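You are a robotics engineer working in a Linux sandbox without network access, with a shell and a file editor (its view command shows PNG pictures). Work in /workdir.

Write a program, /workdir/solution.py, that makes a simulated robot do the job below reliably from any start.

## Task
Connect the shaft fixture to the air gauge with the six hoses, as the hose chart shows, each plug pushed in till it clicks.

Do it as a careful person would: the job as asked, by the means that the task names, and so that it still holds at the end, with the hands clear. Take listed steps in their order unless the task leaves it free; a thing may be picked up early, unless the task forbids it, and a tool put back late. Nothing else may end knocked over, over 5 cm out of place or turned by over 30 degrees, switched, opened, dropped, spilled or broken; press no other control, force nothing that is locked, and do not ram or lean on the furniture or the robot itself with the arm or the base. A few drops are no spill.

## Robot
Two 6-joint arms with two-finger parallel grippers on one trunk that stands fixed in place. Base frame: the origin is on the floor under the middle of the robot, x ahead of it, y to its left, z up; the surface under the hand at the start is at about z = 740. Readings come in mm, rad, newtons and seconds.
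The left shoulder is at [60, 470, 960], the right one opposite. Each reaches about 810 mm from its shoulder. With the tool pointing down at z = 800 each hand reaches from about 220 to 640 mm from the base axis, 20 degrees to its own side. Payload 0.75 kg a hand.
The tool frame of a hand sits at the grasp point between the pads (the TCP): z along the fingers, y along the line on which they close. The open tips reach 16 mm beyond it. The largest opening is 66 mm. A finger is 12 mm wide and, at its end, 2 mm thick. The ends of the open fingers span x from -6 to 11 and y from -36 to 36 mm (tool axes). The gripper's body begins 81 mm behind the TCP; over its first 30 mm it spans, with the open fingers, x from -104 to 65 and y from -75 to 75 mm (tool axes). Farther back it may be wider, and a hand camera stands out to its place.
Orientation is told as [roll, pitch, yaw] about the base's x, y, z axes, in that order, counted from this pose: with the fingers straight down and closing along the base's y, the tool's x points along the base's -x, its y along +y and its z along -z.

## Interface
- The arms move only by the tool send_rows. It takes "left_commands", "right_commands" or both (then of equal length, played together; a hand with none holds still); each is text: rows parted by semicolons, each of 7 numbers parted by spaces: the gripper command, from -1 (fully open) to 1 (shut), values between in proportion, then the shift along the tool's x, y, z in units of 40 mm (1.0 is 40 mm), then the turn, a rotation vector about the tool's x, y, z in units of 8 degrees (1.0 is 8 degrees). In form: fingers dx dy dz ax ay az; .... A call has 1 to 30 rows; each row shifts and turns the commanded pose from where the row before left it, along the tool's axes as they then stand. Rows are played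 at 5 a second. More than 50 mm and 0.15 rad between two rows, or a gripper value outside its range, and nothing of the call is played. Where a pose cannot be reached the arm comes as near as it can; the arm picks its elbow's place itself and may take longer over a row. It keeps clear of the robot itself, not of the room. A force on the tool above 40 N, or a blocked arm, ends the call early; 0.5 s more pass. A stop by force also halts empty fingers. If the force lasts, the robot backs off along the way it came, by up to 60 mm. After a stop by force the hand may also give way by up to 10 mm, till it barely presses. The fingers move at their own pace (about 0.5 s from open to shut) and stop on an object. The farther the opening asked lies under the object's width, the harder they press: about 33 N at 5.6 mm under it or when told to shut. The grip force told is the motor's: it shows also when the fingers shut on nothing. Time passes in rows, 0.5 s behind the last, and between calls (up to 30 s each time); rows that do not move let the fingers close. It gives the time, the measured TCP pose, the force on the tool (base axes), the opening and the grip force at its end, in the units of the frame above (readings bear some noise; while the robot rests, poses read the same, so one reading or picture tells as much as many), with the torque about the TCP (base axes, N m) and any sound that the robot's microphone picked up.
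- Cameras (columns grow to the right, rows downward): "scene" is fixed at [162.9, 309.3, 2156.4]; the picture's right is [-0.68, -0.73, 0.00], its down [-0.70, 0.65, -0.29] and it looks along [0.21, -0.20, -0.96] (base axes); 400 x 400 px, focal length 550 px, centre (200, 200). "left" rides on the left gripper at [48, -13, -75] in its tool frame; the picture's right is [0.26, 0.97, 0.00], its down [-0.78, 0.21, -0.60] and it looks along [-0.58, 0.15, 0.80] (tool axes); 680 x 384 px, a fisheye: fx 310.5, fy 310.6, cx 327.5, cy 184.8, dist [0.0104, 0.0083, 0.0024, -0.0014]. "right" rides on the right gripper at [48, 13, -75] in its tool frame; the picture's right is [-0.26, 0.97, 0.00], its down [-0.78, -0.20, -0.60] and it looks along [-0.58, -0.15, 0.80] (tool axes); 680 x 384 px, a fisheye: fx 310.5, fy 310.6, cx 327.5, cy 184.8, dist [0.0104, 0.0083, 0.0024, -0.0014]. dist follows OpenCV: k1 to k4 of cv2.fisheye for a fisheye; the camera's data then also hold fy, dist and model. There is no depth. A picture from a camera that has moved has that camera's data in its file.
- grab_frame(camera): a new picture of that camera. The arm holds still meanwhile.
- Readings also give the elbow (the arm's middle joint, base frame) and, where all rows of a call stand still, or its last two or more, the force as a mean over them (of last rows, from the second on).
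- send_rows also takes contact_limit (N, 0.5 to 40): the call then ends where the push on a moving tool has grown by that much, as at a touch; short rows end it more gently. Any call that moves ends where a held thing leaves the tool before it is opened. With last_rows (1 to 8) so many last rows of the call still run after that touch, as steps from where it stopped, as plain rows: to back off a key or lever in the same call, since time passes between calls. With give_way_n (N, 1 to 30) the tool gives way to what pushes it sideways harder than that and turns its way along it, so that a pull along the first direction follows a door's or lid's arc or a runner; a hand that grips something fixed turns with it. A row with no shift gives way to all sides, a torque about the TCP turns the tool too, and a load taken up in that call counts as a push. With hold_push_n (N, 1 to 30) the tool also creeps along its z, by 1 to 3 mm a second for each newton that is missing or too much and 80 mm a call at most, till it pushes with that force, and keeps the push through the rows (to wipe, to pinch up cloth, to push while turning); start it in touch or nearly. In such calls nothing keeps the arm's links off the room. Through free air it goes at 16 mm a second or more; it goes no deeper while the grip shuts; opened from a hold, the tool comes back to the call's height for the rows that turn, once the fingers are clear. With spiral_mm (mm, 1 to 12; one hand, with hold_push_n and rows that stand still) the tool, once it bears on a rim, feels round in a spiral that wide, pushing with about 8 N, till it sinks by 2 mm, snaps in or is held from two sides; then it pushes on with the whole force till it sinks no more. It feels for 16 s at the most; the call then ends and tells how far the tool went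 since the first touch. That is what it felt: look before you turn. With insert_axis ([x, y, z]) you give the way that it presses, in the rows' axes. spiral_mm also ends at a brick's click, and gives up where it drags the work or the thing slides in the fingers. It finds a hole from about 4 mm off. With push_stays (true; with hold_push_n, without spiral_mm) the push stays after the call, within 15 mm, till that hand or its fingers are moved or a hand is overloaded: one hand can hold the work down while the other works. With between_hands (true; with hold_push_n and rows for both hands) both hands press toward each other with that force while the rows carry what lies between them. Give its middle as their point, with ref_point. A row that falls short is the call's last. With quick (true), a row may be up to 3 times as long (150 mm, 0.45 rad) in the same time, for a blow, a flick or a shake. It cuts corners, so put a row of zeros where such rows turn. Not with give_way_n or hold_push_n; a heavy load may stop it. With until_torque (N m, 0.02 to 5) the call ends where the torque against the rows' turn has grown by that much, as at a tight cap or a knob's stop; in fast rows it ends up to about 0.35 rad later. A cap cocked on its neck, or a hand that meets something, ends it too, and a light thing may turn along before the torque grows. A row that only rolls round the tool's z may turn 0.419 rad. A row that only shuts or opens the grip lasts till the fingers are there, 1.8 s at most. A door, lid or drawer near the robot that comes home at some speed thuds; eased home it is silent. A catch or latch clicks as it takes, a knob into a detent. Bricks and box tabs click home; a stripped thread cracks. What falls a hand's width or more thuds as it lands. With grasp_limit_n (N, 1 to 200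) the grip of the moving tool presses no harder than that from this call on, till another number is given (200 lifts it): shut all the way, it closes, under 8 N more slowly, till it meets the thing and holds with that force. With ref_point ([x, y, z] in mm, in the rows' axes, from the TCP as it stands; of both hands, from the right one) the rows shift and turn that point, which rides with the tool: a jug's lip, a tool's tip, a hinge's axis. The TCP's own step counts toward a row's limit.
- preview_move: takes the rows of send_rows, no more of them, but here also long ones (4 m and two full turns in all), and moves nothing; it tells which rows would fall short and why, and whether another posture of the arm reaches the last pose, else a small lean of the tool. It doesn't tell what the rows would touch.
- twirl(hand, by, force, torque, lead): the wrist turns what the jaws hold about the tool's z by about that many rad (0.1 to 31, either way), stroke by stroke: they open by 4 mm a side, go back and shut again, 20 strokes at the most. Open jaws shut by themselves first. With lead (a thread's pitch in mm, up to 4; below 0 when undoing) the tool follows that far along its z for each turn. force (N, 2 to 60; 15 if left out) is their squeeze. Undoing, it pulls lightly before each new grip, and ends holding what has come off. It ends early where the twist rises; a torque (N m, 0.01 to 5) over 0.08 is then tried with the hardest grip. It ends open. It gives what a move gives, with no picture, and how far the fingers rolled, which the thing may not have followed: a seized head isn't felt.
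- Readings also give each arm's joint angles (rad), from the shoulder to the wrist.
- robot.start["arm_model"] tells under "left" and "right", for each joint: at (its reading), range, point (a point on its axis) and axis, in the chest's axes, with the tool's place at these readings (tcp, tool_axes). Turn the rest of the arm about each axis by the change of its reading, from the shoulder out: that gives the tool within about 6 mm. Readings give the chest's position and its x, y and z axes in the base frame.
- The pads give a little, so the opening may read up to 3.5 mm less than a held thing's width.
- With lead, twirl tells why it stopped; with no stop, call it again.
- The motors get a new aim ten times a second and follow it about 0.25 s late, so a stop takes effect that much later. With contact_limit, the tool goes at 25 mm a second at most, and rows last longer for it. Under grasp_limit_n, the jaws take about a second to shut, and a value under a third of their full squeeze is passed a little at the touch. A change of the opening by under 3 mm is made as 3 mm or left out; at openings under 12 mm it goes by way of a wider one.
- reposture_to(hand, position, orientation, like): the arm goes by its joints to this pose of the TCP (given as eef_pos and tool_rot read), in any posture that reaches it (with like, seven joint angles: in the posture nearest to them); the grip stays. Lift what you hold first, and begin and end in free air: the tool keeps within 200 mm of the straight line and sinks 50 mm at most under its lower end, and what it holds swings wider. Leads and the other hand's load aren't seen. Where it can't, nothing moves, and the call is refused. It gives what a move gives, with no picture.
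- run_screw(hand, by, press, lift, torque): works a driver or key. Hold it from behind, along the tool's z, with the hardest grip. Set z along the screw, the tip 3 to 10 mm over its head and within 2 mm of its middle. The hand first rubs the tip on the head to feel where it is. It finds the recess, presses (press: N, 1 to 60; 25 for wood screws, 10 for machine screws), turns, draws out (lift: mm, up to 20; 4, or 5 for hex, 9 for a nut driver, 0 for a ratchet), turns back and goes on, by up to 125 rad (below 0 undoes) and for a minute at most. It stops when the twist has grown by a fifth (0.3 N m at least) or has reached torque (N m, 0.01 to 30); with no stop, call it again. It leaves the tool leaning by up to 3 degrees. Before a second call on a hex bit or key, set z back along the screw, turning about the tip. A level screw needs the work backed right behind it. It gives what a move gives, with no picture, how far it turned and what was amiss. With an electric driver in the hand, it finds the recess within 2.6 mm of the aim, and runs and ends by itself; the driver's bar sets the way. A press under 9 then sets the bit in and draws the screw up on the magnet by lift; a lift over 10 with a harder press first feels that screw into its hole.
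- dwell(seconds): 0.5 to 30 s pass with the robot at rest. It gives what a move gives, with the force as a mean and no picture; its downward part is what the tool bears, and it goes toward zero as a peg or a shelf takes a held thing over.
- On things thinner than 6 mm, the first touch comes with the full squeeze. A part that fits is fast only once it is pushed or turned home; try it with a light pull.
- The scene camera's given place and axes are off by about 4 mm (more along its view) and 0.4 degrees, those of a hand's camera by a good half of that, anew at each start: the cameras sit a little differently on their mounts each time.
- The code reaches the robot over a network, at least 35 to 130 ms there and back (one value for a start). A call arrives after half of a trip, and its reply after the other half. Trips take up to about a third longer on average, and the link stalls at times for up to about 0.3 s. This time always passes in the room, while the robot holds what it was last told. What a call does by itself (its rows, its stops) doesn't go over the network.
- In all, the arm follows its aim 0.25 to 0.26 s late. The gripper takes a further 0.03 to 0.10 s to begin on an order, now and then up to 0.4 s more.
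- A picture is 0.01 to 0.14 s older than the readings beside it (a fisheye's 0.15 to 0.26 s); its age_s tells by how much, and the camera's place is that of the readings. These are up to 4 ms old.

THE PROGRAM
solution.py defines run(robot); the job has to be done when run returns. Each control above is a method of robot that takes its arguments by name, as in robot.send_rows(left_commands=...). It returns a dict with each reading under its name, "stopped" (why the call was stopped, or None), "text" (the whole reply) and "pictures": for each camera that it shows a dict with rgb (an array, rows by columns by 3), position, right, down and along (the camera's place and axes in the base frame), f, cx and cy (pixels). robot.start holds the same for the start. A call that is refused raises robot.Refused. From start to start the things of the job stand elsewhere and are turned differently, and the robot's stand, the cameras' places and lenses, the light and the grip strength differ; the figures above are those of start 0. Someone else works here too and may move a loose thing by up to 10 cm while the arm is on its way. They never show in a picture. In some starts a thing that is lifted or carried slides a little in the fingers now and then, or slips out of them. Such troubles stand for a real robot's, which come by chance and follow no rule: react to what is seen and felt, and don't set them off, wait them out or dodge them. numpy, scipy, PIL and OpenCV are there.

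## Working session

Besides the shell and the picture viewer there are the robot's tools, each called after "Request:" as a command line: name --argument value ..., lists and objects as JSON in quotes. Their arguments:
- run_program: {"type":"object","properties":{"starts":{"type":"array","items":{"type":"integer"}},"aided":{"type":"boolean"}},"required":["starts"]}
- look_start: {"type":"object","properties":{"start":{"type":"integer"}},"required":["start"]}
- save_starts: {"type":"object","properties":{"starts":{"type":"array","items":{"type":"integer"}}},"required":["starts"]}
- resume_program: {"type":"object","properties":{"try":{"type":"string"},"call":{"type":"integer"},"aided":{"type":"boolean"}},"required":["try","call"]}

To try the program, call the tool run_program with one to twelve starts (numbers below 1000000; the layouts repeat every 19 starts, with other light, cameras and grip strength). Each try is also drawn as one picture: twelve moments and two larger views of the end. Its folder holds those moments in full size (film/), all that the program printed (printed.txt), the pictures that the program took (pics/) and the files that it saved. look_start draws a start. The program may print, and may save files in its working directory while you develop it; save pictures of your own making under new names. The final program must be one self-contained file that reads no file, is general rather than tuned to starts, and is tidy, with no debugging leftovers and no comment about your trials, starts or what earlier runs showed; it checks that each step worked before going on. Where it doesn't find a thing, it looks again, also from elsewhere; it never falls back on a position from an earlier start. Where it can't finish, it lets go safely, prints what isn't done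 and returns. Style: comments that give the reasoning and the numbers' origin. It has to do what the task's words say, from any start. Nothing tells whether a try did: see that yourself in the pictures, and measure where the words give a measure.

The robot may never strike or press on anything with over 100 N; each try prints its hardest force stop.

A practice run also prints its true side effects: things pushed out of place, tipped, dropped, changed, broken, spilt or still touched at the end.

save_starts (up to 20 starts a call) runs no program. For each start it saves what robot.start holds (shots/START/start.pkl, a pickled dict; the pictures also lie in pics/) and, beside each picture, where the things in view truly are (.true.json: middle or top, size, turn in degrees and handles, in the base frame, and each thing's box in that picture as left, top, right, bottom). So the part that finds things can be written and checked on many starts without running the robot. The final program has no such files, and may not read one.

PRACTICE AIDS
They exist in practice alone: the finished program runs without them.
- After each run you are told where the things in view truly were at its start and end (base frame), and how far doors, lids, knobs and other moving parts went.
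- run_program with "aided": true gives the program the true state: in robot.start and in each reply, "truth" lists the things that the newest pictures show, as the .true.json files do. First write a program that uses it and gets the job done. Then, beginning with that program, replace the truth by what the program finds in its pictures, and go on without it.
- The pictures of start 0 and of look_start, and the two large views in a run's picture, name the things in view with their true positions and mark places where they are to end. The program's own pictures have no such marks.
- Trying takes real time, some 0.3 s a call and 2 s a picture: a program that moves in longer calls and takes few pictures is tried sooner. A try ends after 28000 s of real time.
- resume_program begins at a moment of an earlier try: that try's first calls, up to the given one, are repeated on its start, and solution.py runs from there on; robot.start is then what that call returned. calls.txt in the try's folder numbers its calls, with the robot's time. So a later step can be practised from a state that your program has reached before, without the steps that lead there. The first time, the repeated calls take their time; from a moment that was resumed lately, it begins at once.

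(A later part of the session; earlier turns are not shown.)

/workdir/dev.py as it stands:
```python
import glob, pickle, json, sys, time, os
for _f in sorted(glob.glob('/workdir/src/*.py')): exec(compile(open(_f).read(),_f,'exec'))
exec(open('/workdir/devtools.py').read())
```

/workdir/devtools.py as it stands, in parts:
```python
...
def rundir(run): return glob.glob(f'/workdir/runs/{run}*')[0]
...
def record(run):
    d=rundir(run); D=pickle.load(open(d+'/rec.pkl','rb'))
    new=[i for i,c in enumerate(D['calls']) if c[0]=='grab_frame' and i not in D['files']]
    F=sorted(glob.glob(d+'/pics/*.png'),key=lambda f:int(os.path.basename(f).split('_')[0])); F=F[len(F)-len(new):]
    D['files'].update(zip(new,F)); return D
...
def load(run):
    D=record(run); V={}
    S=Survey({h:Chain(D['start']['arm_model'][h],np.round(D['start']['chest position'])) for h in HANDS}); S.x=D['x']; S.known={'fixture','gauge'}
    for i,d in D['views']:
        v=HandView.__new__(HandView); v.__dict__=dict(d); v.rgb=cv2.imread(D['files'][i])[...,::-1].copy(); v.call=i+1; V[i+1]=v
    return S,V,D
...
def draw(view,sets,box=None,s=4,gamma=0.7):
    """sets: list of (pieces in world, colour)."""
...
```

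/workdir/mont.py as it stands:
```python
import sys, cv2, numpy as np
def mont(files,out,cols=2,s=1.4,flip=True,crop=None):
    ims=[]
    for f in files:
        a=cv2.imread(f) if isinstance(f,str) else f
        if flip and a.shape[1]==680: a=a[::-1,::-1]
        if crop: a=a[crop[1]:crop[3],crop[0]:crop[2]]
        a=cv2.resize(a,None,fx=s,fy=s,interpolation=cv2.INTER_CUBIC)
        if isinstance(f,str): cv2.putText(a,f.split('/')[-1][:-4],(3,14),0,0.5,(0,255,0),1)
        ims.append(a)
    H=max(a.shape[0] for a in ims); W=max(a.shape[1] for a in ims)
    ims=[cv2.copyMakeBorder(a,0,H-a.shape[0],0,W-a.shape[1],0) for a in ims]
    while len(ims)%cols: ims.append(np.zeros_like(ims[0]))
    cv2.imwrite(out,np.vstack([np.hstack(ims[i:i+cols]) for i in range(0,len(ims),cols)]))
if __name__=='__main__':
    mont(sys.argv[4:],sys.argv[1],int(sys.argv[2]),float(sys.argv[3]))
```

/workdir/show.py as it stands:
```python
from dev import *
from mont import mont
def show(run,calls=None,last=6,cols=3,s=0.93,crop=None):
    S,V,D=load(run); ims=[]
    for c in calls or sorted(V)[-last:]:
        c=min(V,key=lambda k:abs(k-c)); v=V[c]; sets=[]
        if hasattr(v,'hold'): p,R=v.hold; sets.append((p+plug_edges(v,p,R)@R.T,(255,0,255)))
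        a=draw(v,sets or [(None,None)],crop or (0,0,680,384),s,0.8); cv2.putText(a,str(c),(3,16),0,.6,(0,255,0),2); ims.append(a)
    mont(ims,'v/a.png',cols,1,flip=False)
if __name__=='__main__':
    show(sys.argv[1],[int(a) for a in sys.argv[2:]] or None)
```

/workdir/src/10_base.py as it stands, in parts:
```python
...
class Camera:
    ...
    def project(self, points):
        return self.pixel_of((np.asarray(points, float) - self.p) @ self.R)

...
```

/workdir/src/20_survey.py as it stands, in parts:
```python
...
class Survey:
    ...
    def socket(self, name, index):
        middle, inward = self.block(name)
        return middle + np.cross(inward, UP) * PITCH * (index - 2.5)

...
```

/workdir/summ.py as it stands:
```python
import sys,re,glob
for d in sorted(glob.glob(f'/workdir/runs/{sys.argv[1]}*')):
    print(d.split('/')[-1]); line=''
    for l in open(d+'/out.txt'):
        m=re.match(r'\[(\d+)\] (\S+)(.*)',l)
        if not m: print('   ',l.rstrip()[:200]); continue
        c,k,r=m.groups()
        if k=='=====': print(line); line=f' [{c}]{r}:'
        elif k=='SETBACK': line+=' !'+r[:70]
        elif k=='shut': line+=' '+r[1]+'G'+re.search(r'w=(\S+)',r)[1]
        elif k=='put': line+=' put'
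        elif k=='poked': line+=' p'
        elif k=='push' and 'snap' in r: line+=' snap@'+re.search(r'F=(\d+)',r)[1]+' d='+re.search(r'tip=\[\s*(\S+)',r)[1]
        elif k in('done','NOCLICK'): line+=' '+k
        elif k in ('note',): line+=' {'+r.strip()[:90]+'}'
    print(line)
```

Request:
run_program --starts '[32,33,34]'

```text
start 32: the program ran to its end; ended at 1264 s after 718 calls; force stops 0; side effects: none; picture: runs/022_start32/film.png
truly, at the start (base frame, mm): red air hose middle [298.0, 108.0, 743.0]; red hose plug middle [427.0, 133.0, 747.0], turned -173.0 degrees; red hose plug middle [426.0, 77.0, 747.0], turned 174.0 degrees; blue air hose middle [307.0, -145.0, 743.0]; blue hose plug middle [439.0, -142.0, 747.0], turned 179.0 degrees; blue hose plug middle [428.0, -197.0, 747.0], turned 165.0 degrees; yellow air hose middle [357.0, 267.0, 743.0]; yellow hose plug middle [488.0, 283.0, 747.0], turned 176.0 degrees; yellow hose plug middle [483.0, 227.0, 747.0], turned 174.0 degrees; green air hose middle [380.0, -447.0, 743.0]; green hose plug middle [485.0, -366.0, 747.0], turned -146.0 degrees; green hose plug middle [509.0, -416.0, 747.0], turned -161.0 degrees; black air hose middle [341.0, 1.0, 743.0]; black hose plug middle [470.0, 27.0, 747.0], turned -172.0 degrees; black hose plug middle [469.0, -29.0, 747.0], turned 172.0 degrees; white air hose middle [311.0, -332.0, 743.0]
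truly, at the end (base frame, mm): red air hose middle [420.0, -35.0, 768.0]; red hose plug middle [524.0, 112.0, 785.0], turned 97.0 degrees; red hose plug middle [524.0, -177.0, 785.0], turned 91.0 degrees; blue air hose middle [408.0, -34.0, 761.0]; blue hose plug middle [524.0, 78.0, 785.0], turned 135.0 degrees; blue hose plug middle [524.0, -143.0, 785.0], turned 129.0 degrees; yellow air hose middle [418.0, -100.0, 768.0]; yellow hose plug middle [524.0, 44.0, 785.0], turned 106.0 degrees; yellow hose plug middle [523.0, -245.0, 785.0], turned -113.0 degrees; green air hose middle [421.0, -102.0, 777.0]; green hose plug middle [524.0, -211.0, 785.0], turned 90.0 degrees; green hose plug middle [524.0, 11.0, 785.0], turned -86.0 degrees; black air hose middle [390.0, -11.0, 757.0]; black hose plug middle [445.0, -109.0, 752.0], turned -79.0 degrees; black hose plug middle [524.0, -23.0, 784.0], turned -103.0 degrees; white air hose middle [408.0, -167.0, 761.0]
11 11

start 33: the program ran to its end; ended at 1056 s after 592 calls; force stops 0; side effects: none; picture: runs/022_start33/film.png
truly, at the start (base frame, mm): red air hose middle [299.0, 1.0, 746.0]; red hose plug middle [401.0, 83.0, 747.0], turned -43.0 degrees; red hose plug middle [427.0, 37.0, 747.0], turned 29.0 degrees; blue air hose middle [282.0, -209.0, 743.0]; blue hose plug middle [403.0, -158.0, 747.0], turned -164.0 degrees; blue hose plug middle [416.0, -213.0, 747.0], turned 176.0 degrees; yellow air hose middle [337.0, 188.0, 743.0]; yellow hose plug middle [469.0, 197.0, 747.0], turned 173.0 degrees; yellow hose plug middle [461.0, 142.0, 747.0], turned 172.0 degrees; green air hose middle [278.0, -446.0, 743.0]; green hose plug middle [389.0, -373.0, 747.0], turned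 -151.0 degrees; green hose plug middle [409.0, -426.0, 747.0], turned -165.0 degrees; black air hose middle [301.0, -9.0, 744.0]; black hose plug middle [436.0, -17.0, 747.0], turned 159.0 degrees; black hose plug middle [415.0, -72.0, 747.0], turned -3.0 degrees; white air hose middle [357.0, -295.0, 743.0]
truly, at the end (base frame, mm): red air hose middle [421.0, -33.0, 764.0]; red hose plug middle [523.0, 113.0, 784.0], turned -155.0 degrees; red hose plug middle [524.0, -177.0, 785.0], turned -92.0 degrees; blue air hose middle [407.0, -33.0, 764.0]; blue hose plug middle [524.0, 78.0, 785.0], turned 139.0 degrees; blue hose plug middle [524.0, -143.0, 785.0], turned -110.0 degrees; yellow air hose middle [418.0, -102.0, 770.0]; yellow hose plug middle [523.0, 44.0, 785.0], turned 92.0 degrees; yellow hose plug middle [524.0, -245.0, 785.0], turned 93.0 degrees; green air hose middle [425.0, -101.0, 775.0]; green hose plug middle [524.0, -211.0, 785.0], turned 91.0 degrees; green hose plug middle [523.0, 10.0, 785.0], turned -88.0 degrees; black air hose middle [409.0, -53.0, 746.0]; black hose plug middle [522.0, -78.0, 747.0], turned -145.0 degrees; black hose plug middle [484.0, -194.0, 747.0], turned -48.0 degrees; white air hose middle [407.0, -168.0, 764.0]
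10 10

start 34: the program ran to its end; ended at 1306 s after 731 calls; force stops 1, the hardest at 40 N; side effects: none; picture: runs/022_start34/film.png
truly, at the start (base frame, mm): red air hose middle [363.0, 134.0, 743.0]; red hose plug middle [489.0, 91.0, 747.0], turned 163.0 degrees; red hose plug middle [458.0, 44.0, 747.0], turned 152.0 degrees; blue air hose middle [305.0, -155.0, 743.0]; blue hose plug middle [437.0, -152.0, 747.0], turned 179.0 degrees; blue hose plug middle [426.0, -207.0, 747.0], turned 165.0 degrees; yellow air hose middle [421.0, 224.0, 743.0]; yellow hose plug middle [547.0, 260.0, 747.0], turned 180.0 degrees; yellow hose plug middle [552.0, 204.0, 747.0], turned -172.0 degrees; green air hose middle [339.0, -477.0, 743.0]; green hose plug middle [442.0, -394.0, 747.0], turned -145.0 degrees; green hose plug middle [467.0, -444.0, 747.0], turned -160.0 degrees; black air hose middle [341.0, -32.0, 743.0]; black hose plug middle [470.0, -3.0, 747.0], turned -171.0 degrees; black hose plug middle [470.0, -59.0, 747.0], turned 174.0 degrees; white air hose middle [351.0, -269.0, 743.0]
truly, at the end (base frame, mm): red air hose middle [428.0, -51.0, 765.0]; red hose plug middle [524.0, 112.0, 785.0], turned 110.0 degrees; red hose plug middle [524.0, -177.0, 784.0], turned 93.0 degrees; blue air hose middle [415.0, -60.0, 766.0]; blue hose plug middle [524.0, 78.0, 785.0], turned 112.0 degrees; blue hose plug middle [524.0, -144.0, 785.0], turned -168.0 degrees; yellow air hose middle [422.0, -87.0, 769.0]; yellow hose plug middle [523.0, 45.0, 785.0], turned 92.0 degrees; yellow hose plug middle [523.0, -245.0, 785.0], turned -89.0 degrees; green air hose middle [422.0, -101.0, 780.0]; green hose plug middle [523.0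, -211.0, 785.0], turned 88.0 degrees; green hose plug middle [524.0, 10.0, 785.0], turned -90.0 degrees; black air hose middle [437.0, -146.0, 769.0]; black hose plug middle [522.0, -23.0, 785.0], turned -95.0 degrees; black hose plug middle [523.0, -313.0, 785.0], turned -92.0 degrees; white air hose middle [416.0, -176.0, 764.0]
12 12
```

```bash
cd /workdir && python summ.py 022 | cut -c1-260
```

```text
022_start32

 [59] start: {order ['blu', 'whi', 'red', 'bla', 'yel', 'gre'] 2.2}
 [59] blue: {B [441, -142] -11} rG14.4 put
 [76] blue: {B [430, -82] -9} ! the blue plug has moved out of reach
 [84] blue: {B [430, -82] -5} rG14.4 put
 [104] blue: {B [412, -5] 10} lG14.4 p snap@23 d=15.4 done
 [146] blue: {1 [429, -198] -61} rG14.4 p snap@23 d=15.3 done {order ['whi', 'red', 'bla', 'yel', 'gre'] 1.2}
 [184] white: {5 [443, -308] 23} rG14.4 p snap@23 d=15. done
 [229] white: {F [461, -220] 16} rG14.4 p snap@23 d=15.6 done {order ['red', 'bla', 'yel', 'gre'] 0.5}
 [260] red: {A [429, 133] 0} lG14.4 p snap@27 d=15. done
 [294] red: {2 [427, 77] -2} lG14.4 put
 [313] red: {2 [414, -12] -43} rG14.4 p snap@25 d=17.3 done {order ['bla', 'yel', 'gre'] 0.5}
 [352] black: {E [473, 27] -6} rG14.2 {the plug sits badly in the fingers} ! the plug sits badly in the fingers put
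 [372] black: {E [465, -36] -3} rG14.4 p snap@20 d=14.8 done
 [400] black: {6 [450, -109] -69} ! the black plug is not where it was
 [404] black: {6 [448, -108] -72} ! the black plug is not where it was
 [411] black: {6 [449, -108] -69} ! the black plug is not where it was
 [415] black: {6 [449, -108] -73} ! the black plug is not where it was
 [422] black: {6 [448, -108] -71} ! the black plug is not where it was
 [428] black: {6 [449, -108] -68} ! the black plug is not where it was
 [432] black: {6 [448, -108] -73} ! the black plug is not where it was {order ['yel', 'gre'] 0.1}
 [438] yellow: {4 [485, 227] -8} lG14.4 put
 [461] yellow: {4 [398, 71] -28} lG14.4 put
 [480] yellow: {C [488, 281] 42} lG14.4 p snap@25 d=14.7 done
 [512] yellow: {4 [392, -58] -57} rG14.6 p p snap@23 d=14.2 done {order ['gre'] 0}
 [573] green: {3 [486, -367] 24} rG14.4 p snap@23 d=14.5 done
 [618] green: {D [512, -418] -29} rG14.4 p snap@25 d=16.9 done
 [654] check: done done
022_start33

 [59] start: {order ['red', 'blu', 'whi', 'bla', 'yel', 'gre'] 3.7}
 [59] red: {A [407, 79] 32} lG14.5 p snap@29 d=17. done
 [98] red: {2 [471, 32] 17} rG14.5 p snap@23 d=14.9 done {order ['blu', 'whi', 'bla', 'yel', 'gre'] 1.9}
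 [130] blue: {B [405, -162] 13} rG14.5 put
 [149] blue: {B [398, 74] 42} lG14.5 p snap@29 d=15.9 done
 [184] blue: {1 [417, -218] -65} rG14.5 p snap@27 d=17.1 done {order ['whi', 'bla', 'yel', 'gre'] 0.9}
 [218] white: {F [489, -312] -19} rG14.5 p p snap@23 d=14.7 done
 [266] white: {5 [468, -365] -57} rG14.5 p snap@27 d=17.6 done {order ['bla', 'yel', 'gre'] 0.3}
 [303] black: {E [526, -83] -45} ! the black plug is out of reach
 [307] black: {E [526, -82] -44} ! the black plug is out of reach
 [313] black: {E [525, -83] -45} ! the black plug is out of reach
 [319] black: {E [526, -82] -42} ! the black plug is out of reach
 [323] black: {E [527, -83] -49} ! the black plug is out of reach
 [329] black: {E [526, -83] -42} ! the black plug is out of reach
 [335] black: {E [526, -83] -49} ! the black plug is out of reach
 [347] black: {E [526, -83] -45} ! the black plug is out of reach
 [351] black: {E [525, -82] -46} ! the black plug is out of reach {order ['yel', 'gre'] 0.0}
 [363] yellow: {4 [467, 138] -7} lG14.5 put
 [383] yellow: {C [476, 193] 20} lG14.5 p snap@20 d=13.9 done
 [417] yellow: {4 [422, -46] -27} rG14.5 p snap@23 d=13.5 done {order ['gre'] 0}
 [449] green: {3 [387, -377] 22} rG14.2 p snap@27 d=16.8 done
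 [486] green: {D [411, -433] -55} rG14.5 p snap@25 d=16.5 done
 [526] check: done done done
022_start34

 [59] start: {order ['red', 'blu', 'whi', 'bla', 'yel', 'gre'] 2.6}
 [59] red: {A [491, 91] -30} lG14.4 p snap@25 d=18.6 done
 [97] red: {2 [464, 43] -21} lG14.4 put
 [116] red: {2 [396, 18] -43} rG14.1 p snap@25 d=15.9 done {order ['blu', 'whi', 'bla', 'yel', 'gre'] 1.5}
 [154] blue: {B [442, -152] -10} rG14.4 ! stopped in row 11 (right hand): the arm was blocked; the commanded po put
 [174] blue: {B [496, -129] -31} rG14.4 put
 [203] blue: {B [409, 60] 40} lG14.4 p snap@20 d=14.4 done
 [237] blue: {1 [432, -206] -60} rG14.4 p snap@27 d=15.3 done {order ['whi', 'bla', 'yel', 'gre'] 1.4}
 [271] white: {5 [484, -304] -3} rG14.4 p snap@27 d=15.7 done
 [304] white: {F [488, -248] -8} rG14.4 p snap@25 d=15.4 done {order ['bla', 'yel', 'gre'] 0.4}
 [344] black: {E [474, -3] 1} rG14.4 p NOCLICK snap@24 d=14. done
 [398] black: {6 [478, -64] 6} rG14.4 ! stopped in row 16 (right hand): the held thing left the tool; the com
 [413] black: {6 [456, -171] -72} rG14.4 {the plug sits badly in the fingers} ! the plug sits badly in the fingers put
 [438] black: {6 [477, -268] -47} rG12.9 p snap@25 d=16.7 done {order ['yel', 'gre'] 0.0}
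 [470] yellow: {4 [556, 206] 6} lG14.4 put
 [490] yellow: {C [508, 227] 5} lG14.4 p snap@23 d=13.2 done
 [521] yellow: {4 [450, 10] 22} rG14.4 p snap@27 d=15.9 done {order ['gre'] 0}
 [555] green: {3 [448, -392] 28} rG14.4 p snap@25 d=14.7 done
 [592] green: {D [477, -444] -41} rG14.4 p NOCLICK snap@20 d=10.3 done
 [650] check: done ! stopped in row 12 (left hand): the force on the tool passed its limit done done
```

```bash
cd /workdir && for s in 32 33 34; do echo $s; grep -h "depth" runs/022_start$s/out.txt | sed 's/^\[\([0-9]*\)\] depth . t=[0-9]* socket=\(.\) depth=\([-0-9.]*\) strength=\([0-9.]*\).*/\2:\3,\4/' | tr '\n' ' '; echo; done; grep -h "colour" runs/022*/out.txt | awk '$3!=$4' ; sed -n '/^\[154\] =====/,/^\[174\] =====/p' runs/022_start34/out.txt | cut -c1-250
```

```text
32
B:14.4,0.73 1:12.7,0.67 5:13.6,0.7 F:13.9,0.73 A:13.6,0.72 2:13.1,0.67 E:14.1,0.66 C:13.5,0.75 4:12.6,0.71 3:14.5,0.68 D:12.6,0.72 A:13.5,0.72 B:13.0,0.74 C:12.2,0.77 D:12.3,0.73 E:10.6,0.69 E:12.3,0.69 F:11.8,0.75 1:12.5,0.67 2:11.3,0.67 2:11.5,0.67 3:12.1,0.67 4:12.0,0.72 5:12.1,0.71 
33
A:12.7,0.74 2:14.1,0.68 B:13.6,0.75 1:15.3,0.66 F:12.7,0.72 5:14.8,0.69 C:13.0,0.79 4:12.0,0.71 3:11.8,0.65 D:12.0,0.72 A:11.1,0.74 A:12.2,0.75 B:13.4,0.74 C:11.9,0.78 D:13.6,0.77 F:11.2,0.73 F:13.2,0.73 1:13.1,0.67 2:12.4,0.68 3:13.6,0.64 4:11.4,0.72 4:12.0,0.7 5:12.0,0.7 
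34
A:15.0,0.73 2:12.6,0.69 B:14.4,0.76 1:14.2,0.68 5:12.4,0.72 F:13.4,0.75 E:11.7,0.68 E:13.1,0.69 6:14.3,0.63 C:13.8,0.79 4:12.5,0.71 3:12.3,0.72 D:9.7,0.73 D:11.7,0.74 A:14.1,0.73 B:13.9,0.76 C:12.5,0.78 D:10.9,0.74 E:11.8,0.72 F:12.6,0.77 1:13.4,0.68 2:10.6,0.71 2:11.6,0.7 3:11.5,0.69 4:11.9,0.73 5:10.3,0.75 5:12.5,0.74 6:13.3,0.67 
[154] ===== blue
[156] scan [('whi', 486, -248, -3, 0.92), ('blu', 442, -152, -10, 0.91), ('blu', 431, -207, -9, 0.9), ('bla', 473, -3, 1, 0.86), ('gre', 448, -392, 30, 0.82), ('gre', 474, -444, 27, 0.81)]
[156] note B [442, -152] -10
[158] scan [('bla', 473, -58, 2, 0.93), ('gre', 447, -393, 30, 0.93), ('bla', 473, -3, 1, 0.91), ('blu', 430, -207, -15, 0.84)]
[160] scan [('blu', 431, -207, -11, 0.91), ('blu', 441, -152, -10, 0.85), ('bla', 474, -59, 1, 0.85), ('bla', 473, -3, 2, 0.78)]
[164] above r t=266 err=[-0.1  0.1  1.4] plug=[ 441.5 -152.1  746.9] yaw=-10.5 q=0.85 crowded=1 F=[-4.3, -4.2, 3.3] w=3.0 
[166] down r t=270 err=[0.9 1.  0.6] F=[-8.2, -6.1, 6.9] w=19.2 
[167] shut r t=271 err=[1.6 1.6 0.4] F=[-5.9, -5.0, 5.7] w=14.4 
[168] SETBACK stopped in row 11 (right hand): the arm was blocked; the commanded pose is now the measured one
[170] put r t=279 err=[ 4.5  2.8 18.7] at=[ 491.5 -132.1  747. ] yaw=-28.3 F=[-7.4, -6.0, 2.2] w=14.4 
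[174] scan [('blu', 434, -209, -40, 0.91), ('whi', 487, -248, -4, 0.87), ('whi', 484, -304, -4, 0.85)]
[174] ===== blue
```

```bash
cd /workdir && sed -n '/^\[400\] =====/,/^\[411\] =====/p' runs/022_start32/out.txt | cut -c1-220; python show.py 022_start32 399 402 404 408 410 411
```

```text
[400] ===== black
[402] scan [('bla', 450, -109, -69, 0.85), ('yel', 486, 226, -5, 0.81)]
[402] note 6 [450, -109] -69
[404] scan []
[404] SETBACK the black plug is not where it was
[404] ===== black
[406] scan [('bla', 448, -108, -72, 0.89)]
[406] note 6 [448, -108] -72
[408] scan [('bla', 449, -113, -57, 0.7)]
[410] scan []
[410] SETBACK the black plug is not where it was
[411] ===== black
```

View /workdir/v/a.png

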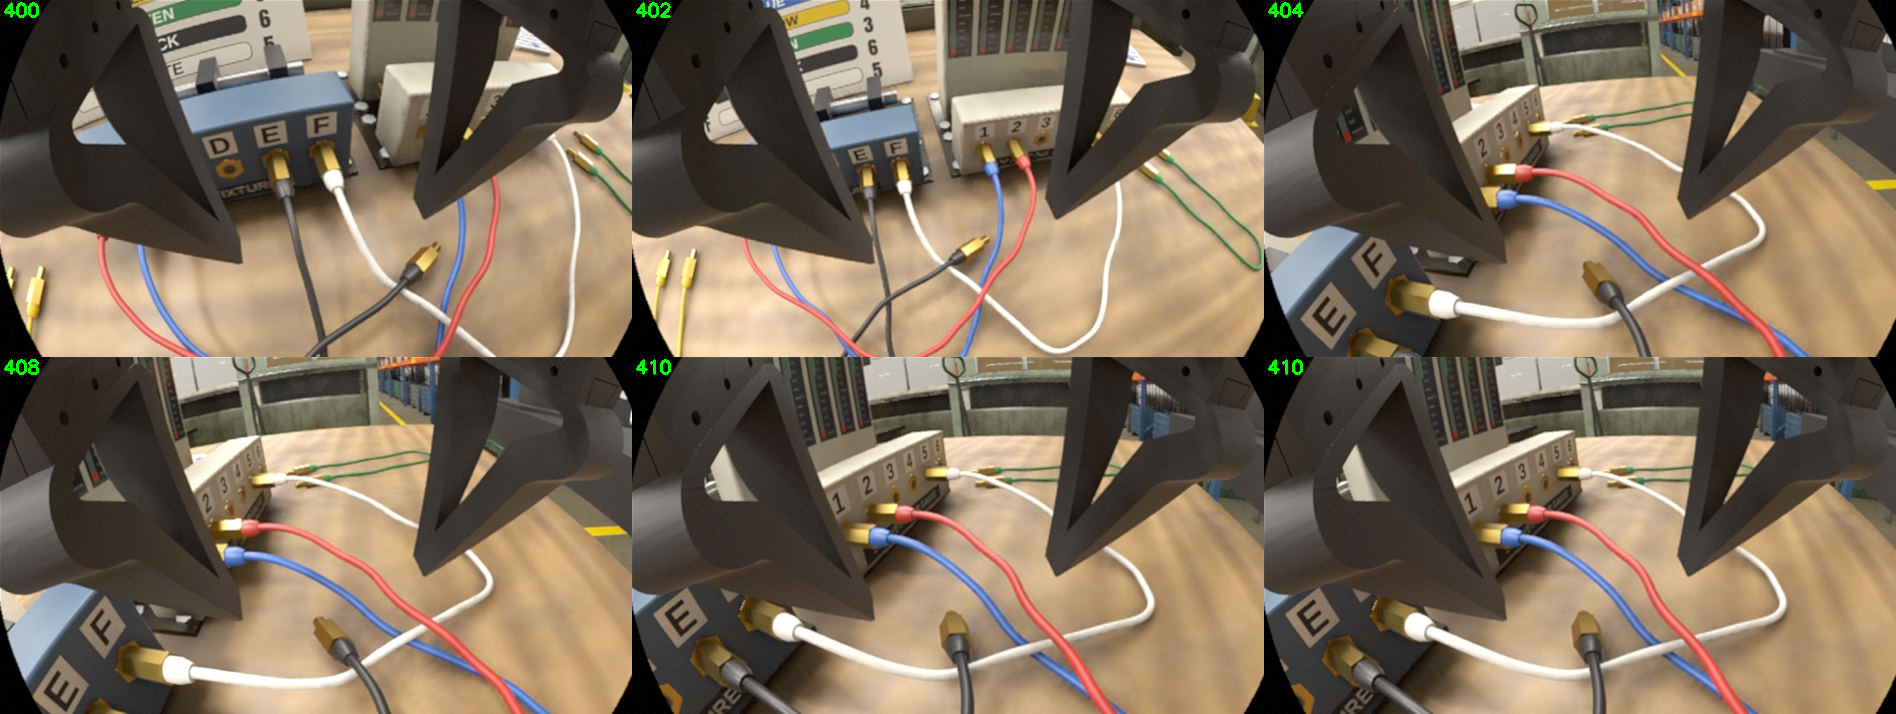

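```bash
cd /workdir && cat > t41.py <<'E'
from dev import *
from mont import mont
import re
ims=[]
for run,want in (('022_start34',[('E',0),('E',1),('D',0),('D',1),('2',1),('5',1)]),('022_start32',[('E',1),('3',0)])):
    S,V,D=load(run); L=re.findall(r'\[(\d+)\] depth . t=\d+ socket=(.) depth=(\S+)',open(rundir(run)+'/out.txt').read())
    print(S.socket('fixture',0),S.socket('gauge',5))
    for s,k in want:
        c,_,d=[l for l in L if l[1]==s][k]; v=V[int(c)]
        sock=('fixture','ABCDEF'.index(s)) if s in 'ABCDEF' else ('gauge',int(s)-1)
        m=S.socket(*sock); u=v.project(m)
        hexa=np.array([m+11*np.array([0,np.sin(a),np.cos(a)]) for a in np.arange(7)*np.pi/3]); P=np.stack([hexa[:-1],hexa[1:]],1)
        a=draw(v,[(P,(255,0,255))],(int(u[0]-36),int(u[1]-55),72,100),5); cv2.putText(a,f'{s} {d}',(3,16),0,.6,(0,255,0),2); ims.append(a)
mont(ims,'v/a.png',4,1,flip=False)
E
python t41.py; grep -h -B4 "sits badly" runs/022*/out.txt | grep -E "wide|hold|shut" | cut -c1-150
```

```text
[537.39 114.14 785.2 ] [ 540.35 -311.5   785.2 ]
[537.73 112.43 784.92] [ 536.18 -313.63  784.92]
[363] shut r t=625 err=[-2.1  2.6  0.4] F=[-5.4, -7.7, 4.2] w=14.2 
[365] hold r t=628 x=[ 1.2 -0.1 -0.8] angles=[ 0.2  0.4 -9. ] strength=0.71 F=[0.2, 0.5, 2.6] w=14.2 
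[429] shut r t=747 err=[-0.   2.3  0.7] F=[-5.0, -1.5, 6.7] w=14.4 
[431] wide r t=752 strength=0.54 x=[-5.2 -0.6 -0.1] angles=[ 0.3 -0.1  4.5] F=[2.1, 1.4, 1.7] w=14.4 
[431] hold r t=752 x=[-8.8 -0.6  0.7] angles=[ 0.5 -7.7  3. ] strength=0.58 F=[2.1, 1.4, 1.7] w=14.4 
```

View /workdir/v/a.png

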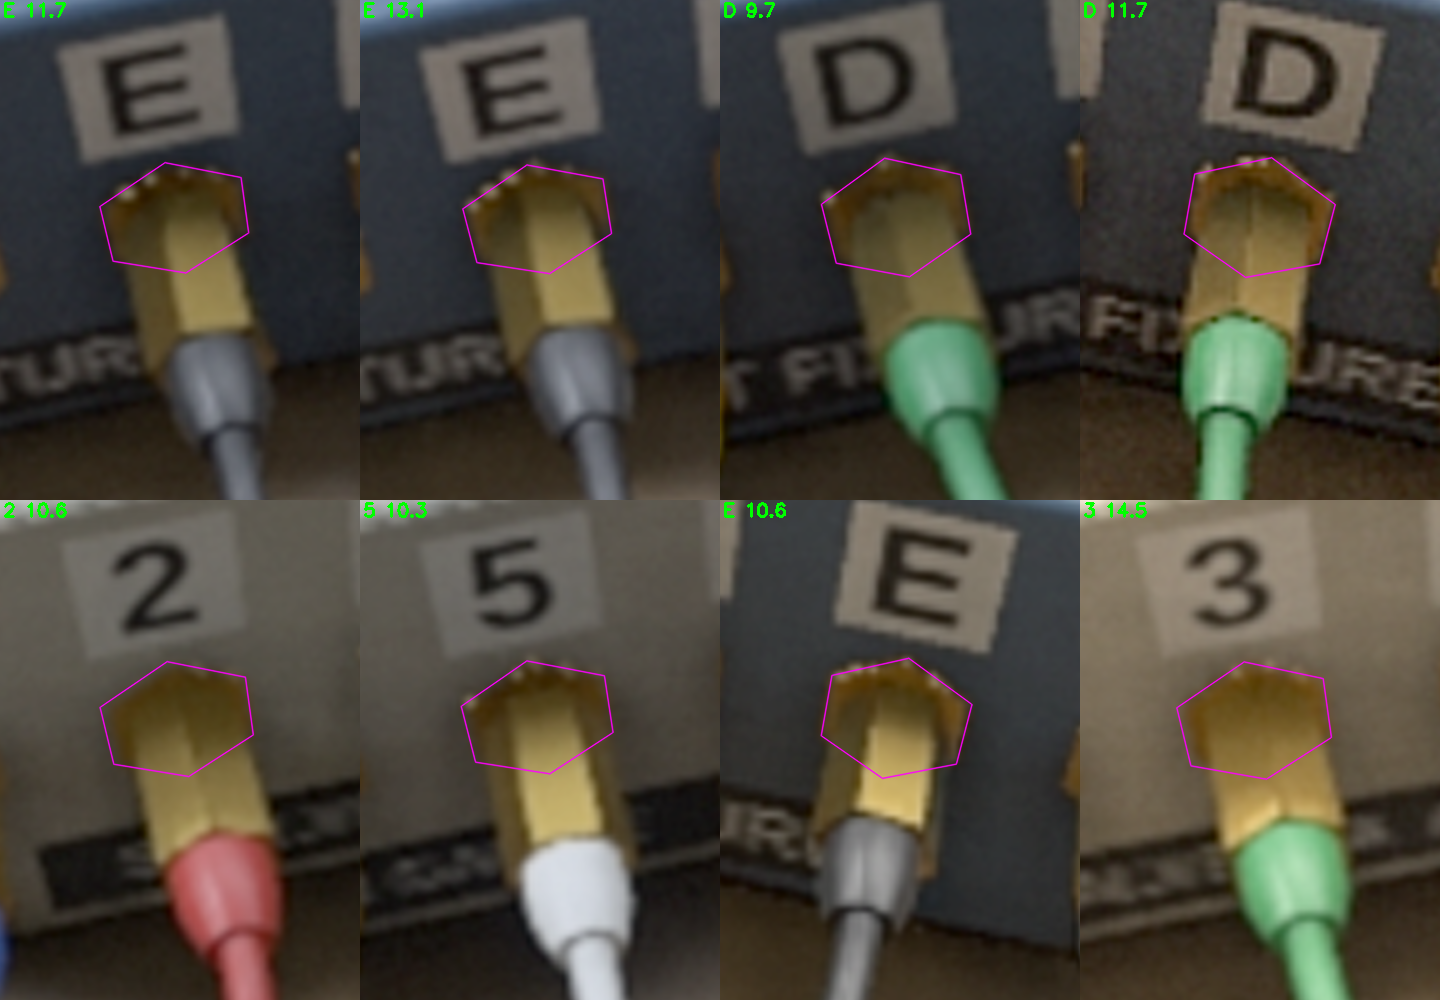

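```bash
cd /workdir && cat > calls.py <<'E'
from dev import *
D=record(sys.argv[1])
for i in range(int(sys.argv[2]),int(sys.argv[3])+1):
    n,k,r=D['calls'][i-1]
    if n=='grab_frame': print(i,'pic'); continue
    h='left' if 'left_commands' in k or k.get('hand')=='left' else 'right'
    rows=np.array([x.split() for x in k.get(h+'_commands','0 0 0 0 0 0 0').split(';')],float)
    print(i,h[0],len(rows),r['clock'],r[h+'_eef_pos'],np.degrees(r[h+'_tool_rot']).round(),r[h+'_force'],np.array(r[h+'_joint angles'])[JOINTS],r[h+'_width'],(r['stopped'] or '')[:150],r.get('heard') or '')
    if len(sys.argv)>4 and r['stopped']: print(rows); print(r['text'][:600])
E
python calls.py 022_start34 167 176 1; grep -n "limit" -B8 runs/022_start34/out.txt | tail -9 | cut -c1-170
```

```text
167 r 5 271.3 [436.1, -158.4, 757.5] [ -1. -22. -12.] [-5.9, -5.0, 5.7] [ 0.83  0.68  1.67 -0.55  0.68  1.44] 14.4  
168 r 17 273.9 [456.2, -108.1, 797.8] [ -4. -19.   8.] [8.5, 5.0, -3.5] [ 0.84  0.72  1.42 -0.36  0.84  0.94] 14.4 stopped in row 11 (right hand): the arm was blocked; the commanded pose is now the measured one 
[[ 1.   -0.21  0.04 -0.69 -0.09 -0.   -0.05]
 [ 1.   -0.26  0.08 -0.54 -0.06 -0.03  0.02]
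 [ 1.   -0.19 -0.   -0.5  -0.    0.01 -0.  ]
 [ 1.    0.35  0.48  0.07 -0.16  0.07 -0.62]
 [ 1.    0.18  0.51 -0.07 -0.23  0.01 -0.56]
 [ 1.    0.14  0.52 -0.05 -0.22  0.02 -0.56]
 [ 1.    0.1   0.53 -0.04 -0.22  0.02 -0.56]
 [ 1.    0.05  0.54 -0.02 -0.23  0.01 -0.56]
 [ 1.    0.01  0.55 -0.   -0.23  0.01 -0.56]
 [ 1.   -0.03  0.54  0.01 -0.23  0.01 -0.56]
 [ 1.   -0.07  0.54  0.03 -0.23  0.01 -0.56]
 [ 1.   -0.12  0.53  0.04 -0.23  0.01 -0.57]
 [ 1.   -0.16  0.52  0.06 -0.23  0.01 -0.57]
 [ 1.    0.22 -0.03  0.44  0.03  0.05  0.01]
 [ 1.    0.14 -0.    0.38  0.   -0.    0.  ]
 [ 1.    0.14 -0.    0.38  0.   -0.    0.  ]
 [ 1.    0.    0.    0.    0.    0.    0.  ]]
clock: 273.9
left_eef_pos: [305.2, 407.1, 944.0]
left_tool_rot: [0.049, -0.042, -0.021]
left_force: [-0.5, -1.1, -0.7]
left_wrist_torque: [0.04, 0.04, -0.01]
left_width: 65.4
left_gripper_force: 0.1
left_joint angles: [0.297, -0.284, 0.0, 2.271, -0.065, 1.129, 0.302]
left_elbow: [33.8, 478.3, 1265.0]
right_eef_pos: [456.2, -108.1, 797.8]
right_tool_rot: [-0.075, -0.325, 0.134]
right_force: [8.5, 5.0, -3.5]
right_wrist_torque: [0.28, 0.22, 0.13]
right_width: 14.4
right_gripper_force: 33.4
right_joint angles: [0.838, 0.716, 0.0, 1.419, -0.361, 0.838, 0.937]
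right_elbow: [222.0, -290.0, 1147.1]
r
169 r 13 277.3 [488.4, -134.7, 792.6] [  1. -22. -31.] [-1.1, 0.4, 2.1] [ 0.8   0.8   1.28 -0.44  0.99  1.56] 14.4  
170 r 6 279.1 [489.6, -135.3, 776.4] [  1. -22. -31.] [-7.4, -6.0, 2.2] [ 0.8   0.84  1.28 -0.46  0.97  1.58] 14.4  
171 r 4 281.1 [489.2, -133.7, 776.6] [  1. -22. -31.] [2.1, 2.9, -0.7] [ 0.8   0.84  1.28 -0.46  0.96  1.58] 54.3  
172 r 3 282.3 [479.4, -129.3, 831.6] [  3. -23. -32.] [7.2, 6.9, -3.1] [ 0.82  0.72  1.31 -0.45  1.03  1.58] 54.6  
173 r 5 283.9 [471.4, -129.7, 876.8] [  4. -23. -33.] [4.7, 4.8, -2.6] [ 0.83  0.62  1.32 -0.44  1.1   1.58] 65.4  
174 pic
175 r 11 287.4 [452.8, -152.1, 947.7] [ 0.  0. -2.] [-7.8, -6.4, -2.1] [0.68 0.55 1.15 0.01 1.44 0.71] 65.4  
176 pic
396-[658] depth l t=1171 socket=D depth=10.9 strength=0.74 F=[2.2, -1.7, 1.6] w=66.0 
397-[664] boot l t=1180 tip=[ 8.2  0.1 -2.1] F=[-9.1, 9.2, 2.2] w=7.5 
398-[665] push l t=1183 F=9 side=0.0 lift=0.6 tip=[ 8.3 -0.2 -2.6] F=[-11.5, 3.2, -0.4] w=7.5 
399-[666] push l t=1186 F=15 side=0.0 lift=0.5 tip=[ 8.6  0.1 -0.1] F=[-15.0, -2.1, -0.6] w=7.2 
400-[667] push l t=1189 F=20 side=-3.5 lift=-1.4 tip=[ 8.9 -0.3 -0.2] F=[-23.8, 6.9, 0.0] w=7.2 
401-[668] push l t=1192 F=24 side=-7.4 lift=-1.8 tip=[ 9.2 -0.9 -0.9] F=[-18.7, -1.9, 0.7] w=7.2 
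402-[669] push l t=1195 F=27 side=-10.3 lift=-1.5 tip=[ 9.2 -1.  -0.8] F=[-29.2, 11.7, -0.3] w=7.2 
403-[670] done l t=1198 socket=D F=[-8.4, 1.5, 2.5] w=6.6 
404:[673] SETBACK stopped in row 12 (left hand): the force on the tool passed its limit at 40 N (the readings are from after the stop); the commanded pose is now the meas
```

```bash
cd /workdir && python show.py 022_start34 156 160 174 176 178 180; sed -n '/^\[174\] =====/,/^\[203\] =====/p' runs/022_start34/out.txt | cut -c1-200
```

```text
[174] ===== blue
[176] scan [('whi', 487, -248, -5, 0.97), ('whi', 484, -304, -6, 0.94), ('gre', 474, -442, 29, 0.92), ('bla', 475, -59, -1, 0.9), ('blu', 496, -129, -31, 0.89), ('blu', 434, -209, -39, 0.89), ('gre', 
[176] note B [496, -129] -31
[178] scan [('bla', 474, -58, 3, 0.94), ('blu', 434, -210, -39, 0.93), ('gre', 448, -393, 30, 0.91), ('bla', 473, -3, 1, 0.89)]
[180] scan [('blu', 434, -210, -41, 0.91), ('blu', 497, -129, -30, 0.89)]
[182] scan [('blu', 434, -210, -41, 0.91), ('blu', 497, -130, -30, 0.87)]
[184] scan [('blu', 434, -210, -41, 0.91), ('blu', 497, -129, -30, 0.8)]
[188] above r t=305 err=[1.4 1.4 6.1] plug=[ 496.7 -129.4  746.9] yaw=-30.3 q=0.8 crowded=1 F=[-3.2, -3.9, 1.7] w=1.5 
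[191] above r t=309 err=[1.  0.9 1.5] plug=[ 496.7 -129.4  746.9] yaw=-30.3 q=0.8 crowded=1 F=[-7.8, -7.1, 1.7] w=1.5 
[194] above r t=313 err=[1.9 1.7 2.8] plug=[ 496.7 -129.4  746.9] yaw=-30.3 q=0.8 crowded=1 F=[-3.0, -3.4, 2.2] w=1.5 
[196] down r t=317 err=[-0.7 -0.7  0.5] F=[-5.9, -4.5, 4.7] w=19.2 
[197] shut r t=319 err=[ 0.6 -0.8  0.6] F=[-7.0, -7.8, 4.0] w=14.4 
[199] put r t=325 err=[ 6.6 -4.6  0.8] at=[400.  65. 747.] yaw=37.9 F=[-4.0, -10.2, 4.5] w=14.4 
[203] scan [('blu', 409, 60, 40, 0.9), ('bla', 472, -3, 3, 0.83), ('bla', 474, -58, 0, 0.83)]
[203] ===== blue
```

View /workdir/v/a.png

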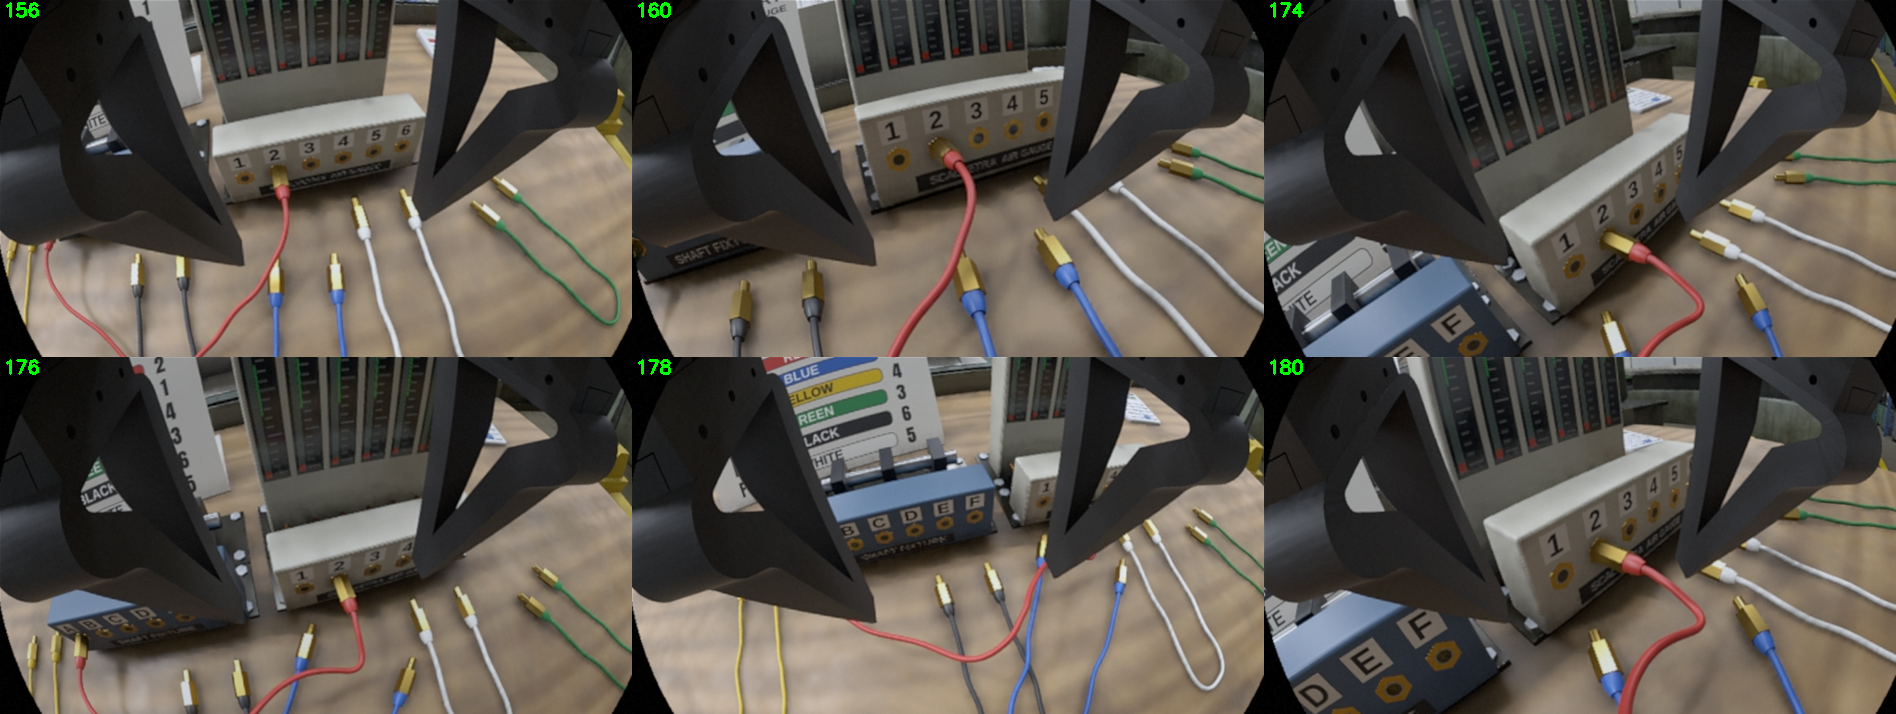

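```bash
cd /workdir && cat > hist.py <<'E'
import sys,re,glob
d=glob.glob(f'/workdir/runs/{sys.argv[1]}*')[0]; last=None
for l in open(d+'/out.txt'):
    m=re.match(r'\[(\d+)\] (\S+)(.*)',l)
    if not m: continue
    c,k,r=m.groups()
    if k=='scan':
        P=[p[1:4] for p in eval(r) if p[0]==sys.argv[2]]
        P=[p for p in P if not any(abs(p[0]-q[0])+abs(p[1]-q[1])<10 for q in (last or []))]
        if P: print(f'[{c}]',P,end=' '); last=(P+(last or []))[:2]
    elif k in('shut','put','done'): print(f'{k}@{c}',end=' ')
    elif k=='=====': print('\n'+r,end=': ')
E
python hist.py 022_start33 bla | head -9; python show.py 022_start33 44 98 132 184 220 303
```

```text
[24] [(447, -14, -14)] [28] [(427, -72, -12)] [55] [(439, -24, -17)] [59] [(419, -76, -14)] 
 start: 
 red: shut@75 done@93 
 red: [100] [(411, -67, -45)] [103] [(446, -28, -42)] shut@110 done@125 
 blue: [132] [(485, -198, -52)] [134] [(526, -82, -44)] shut@143 put@145 
 blue: shut@161 done@179 
 blue: shut@196 done@213 
 white: shut@229 done@261 
 white: shut@277 done@298 
```

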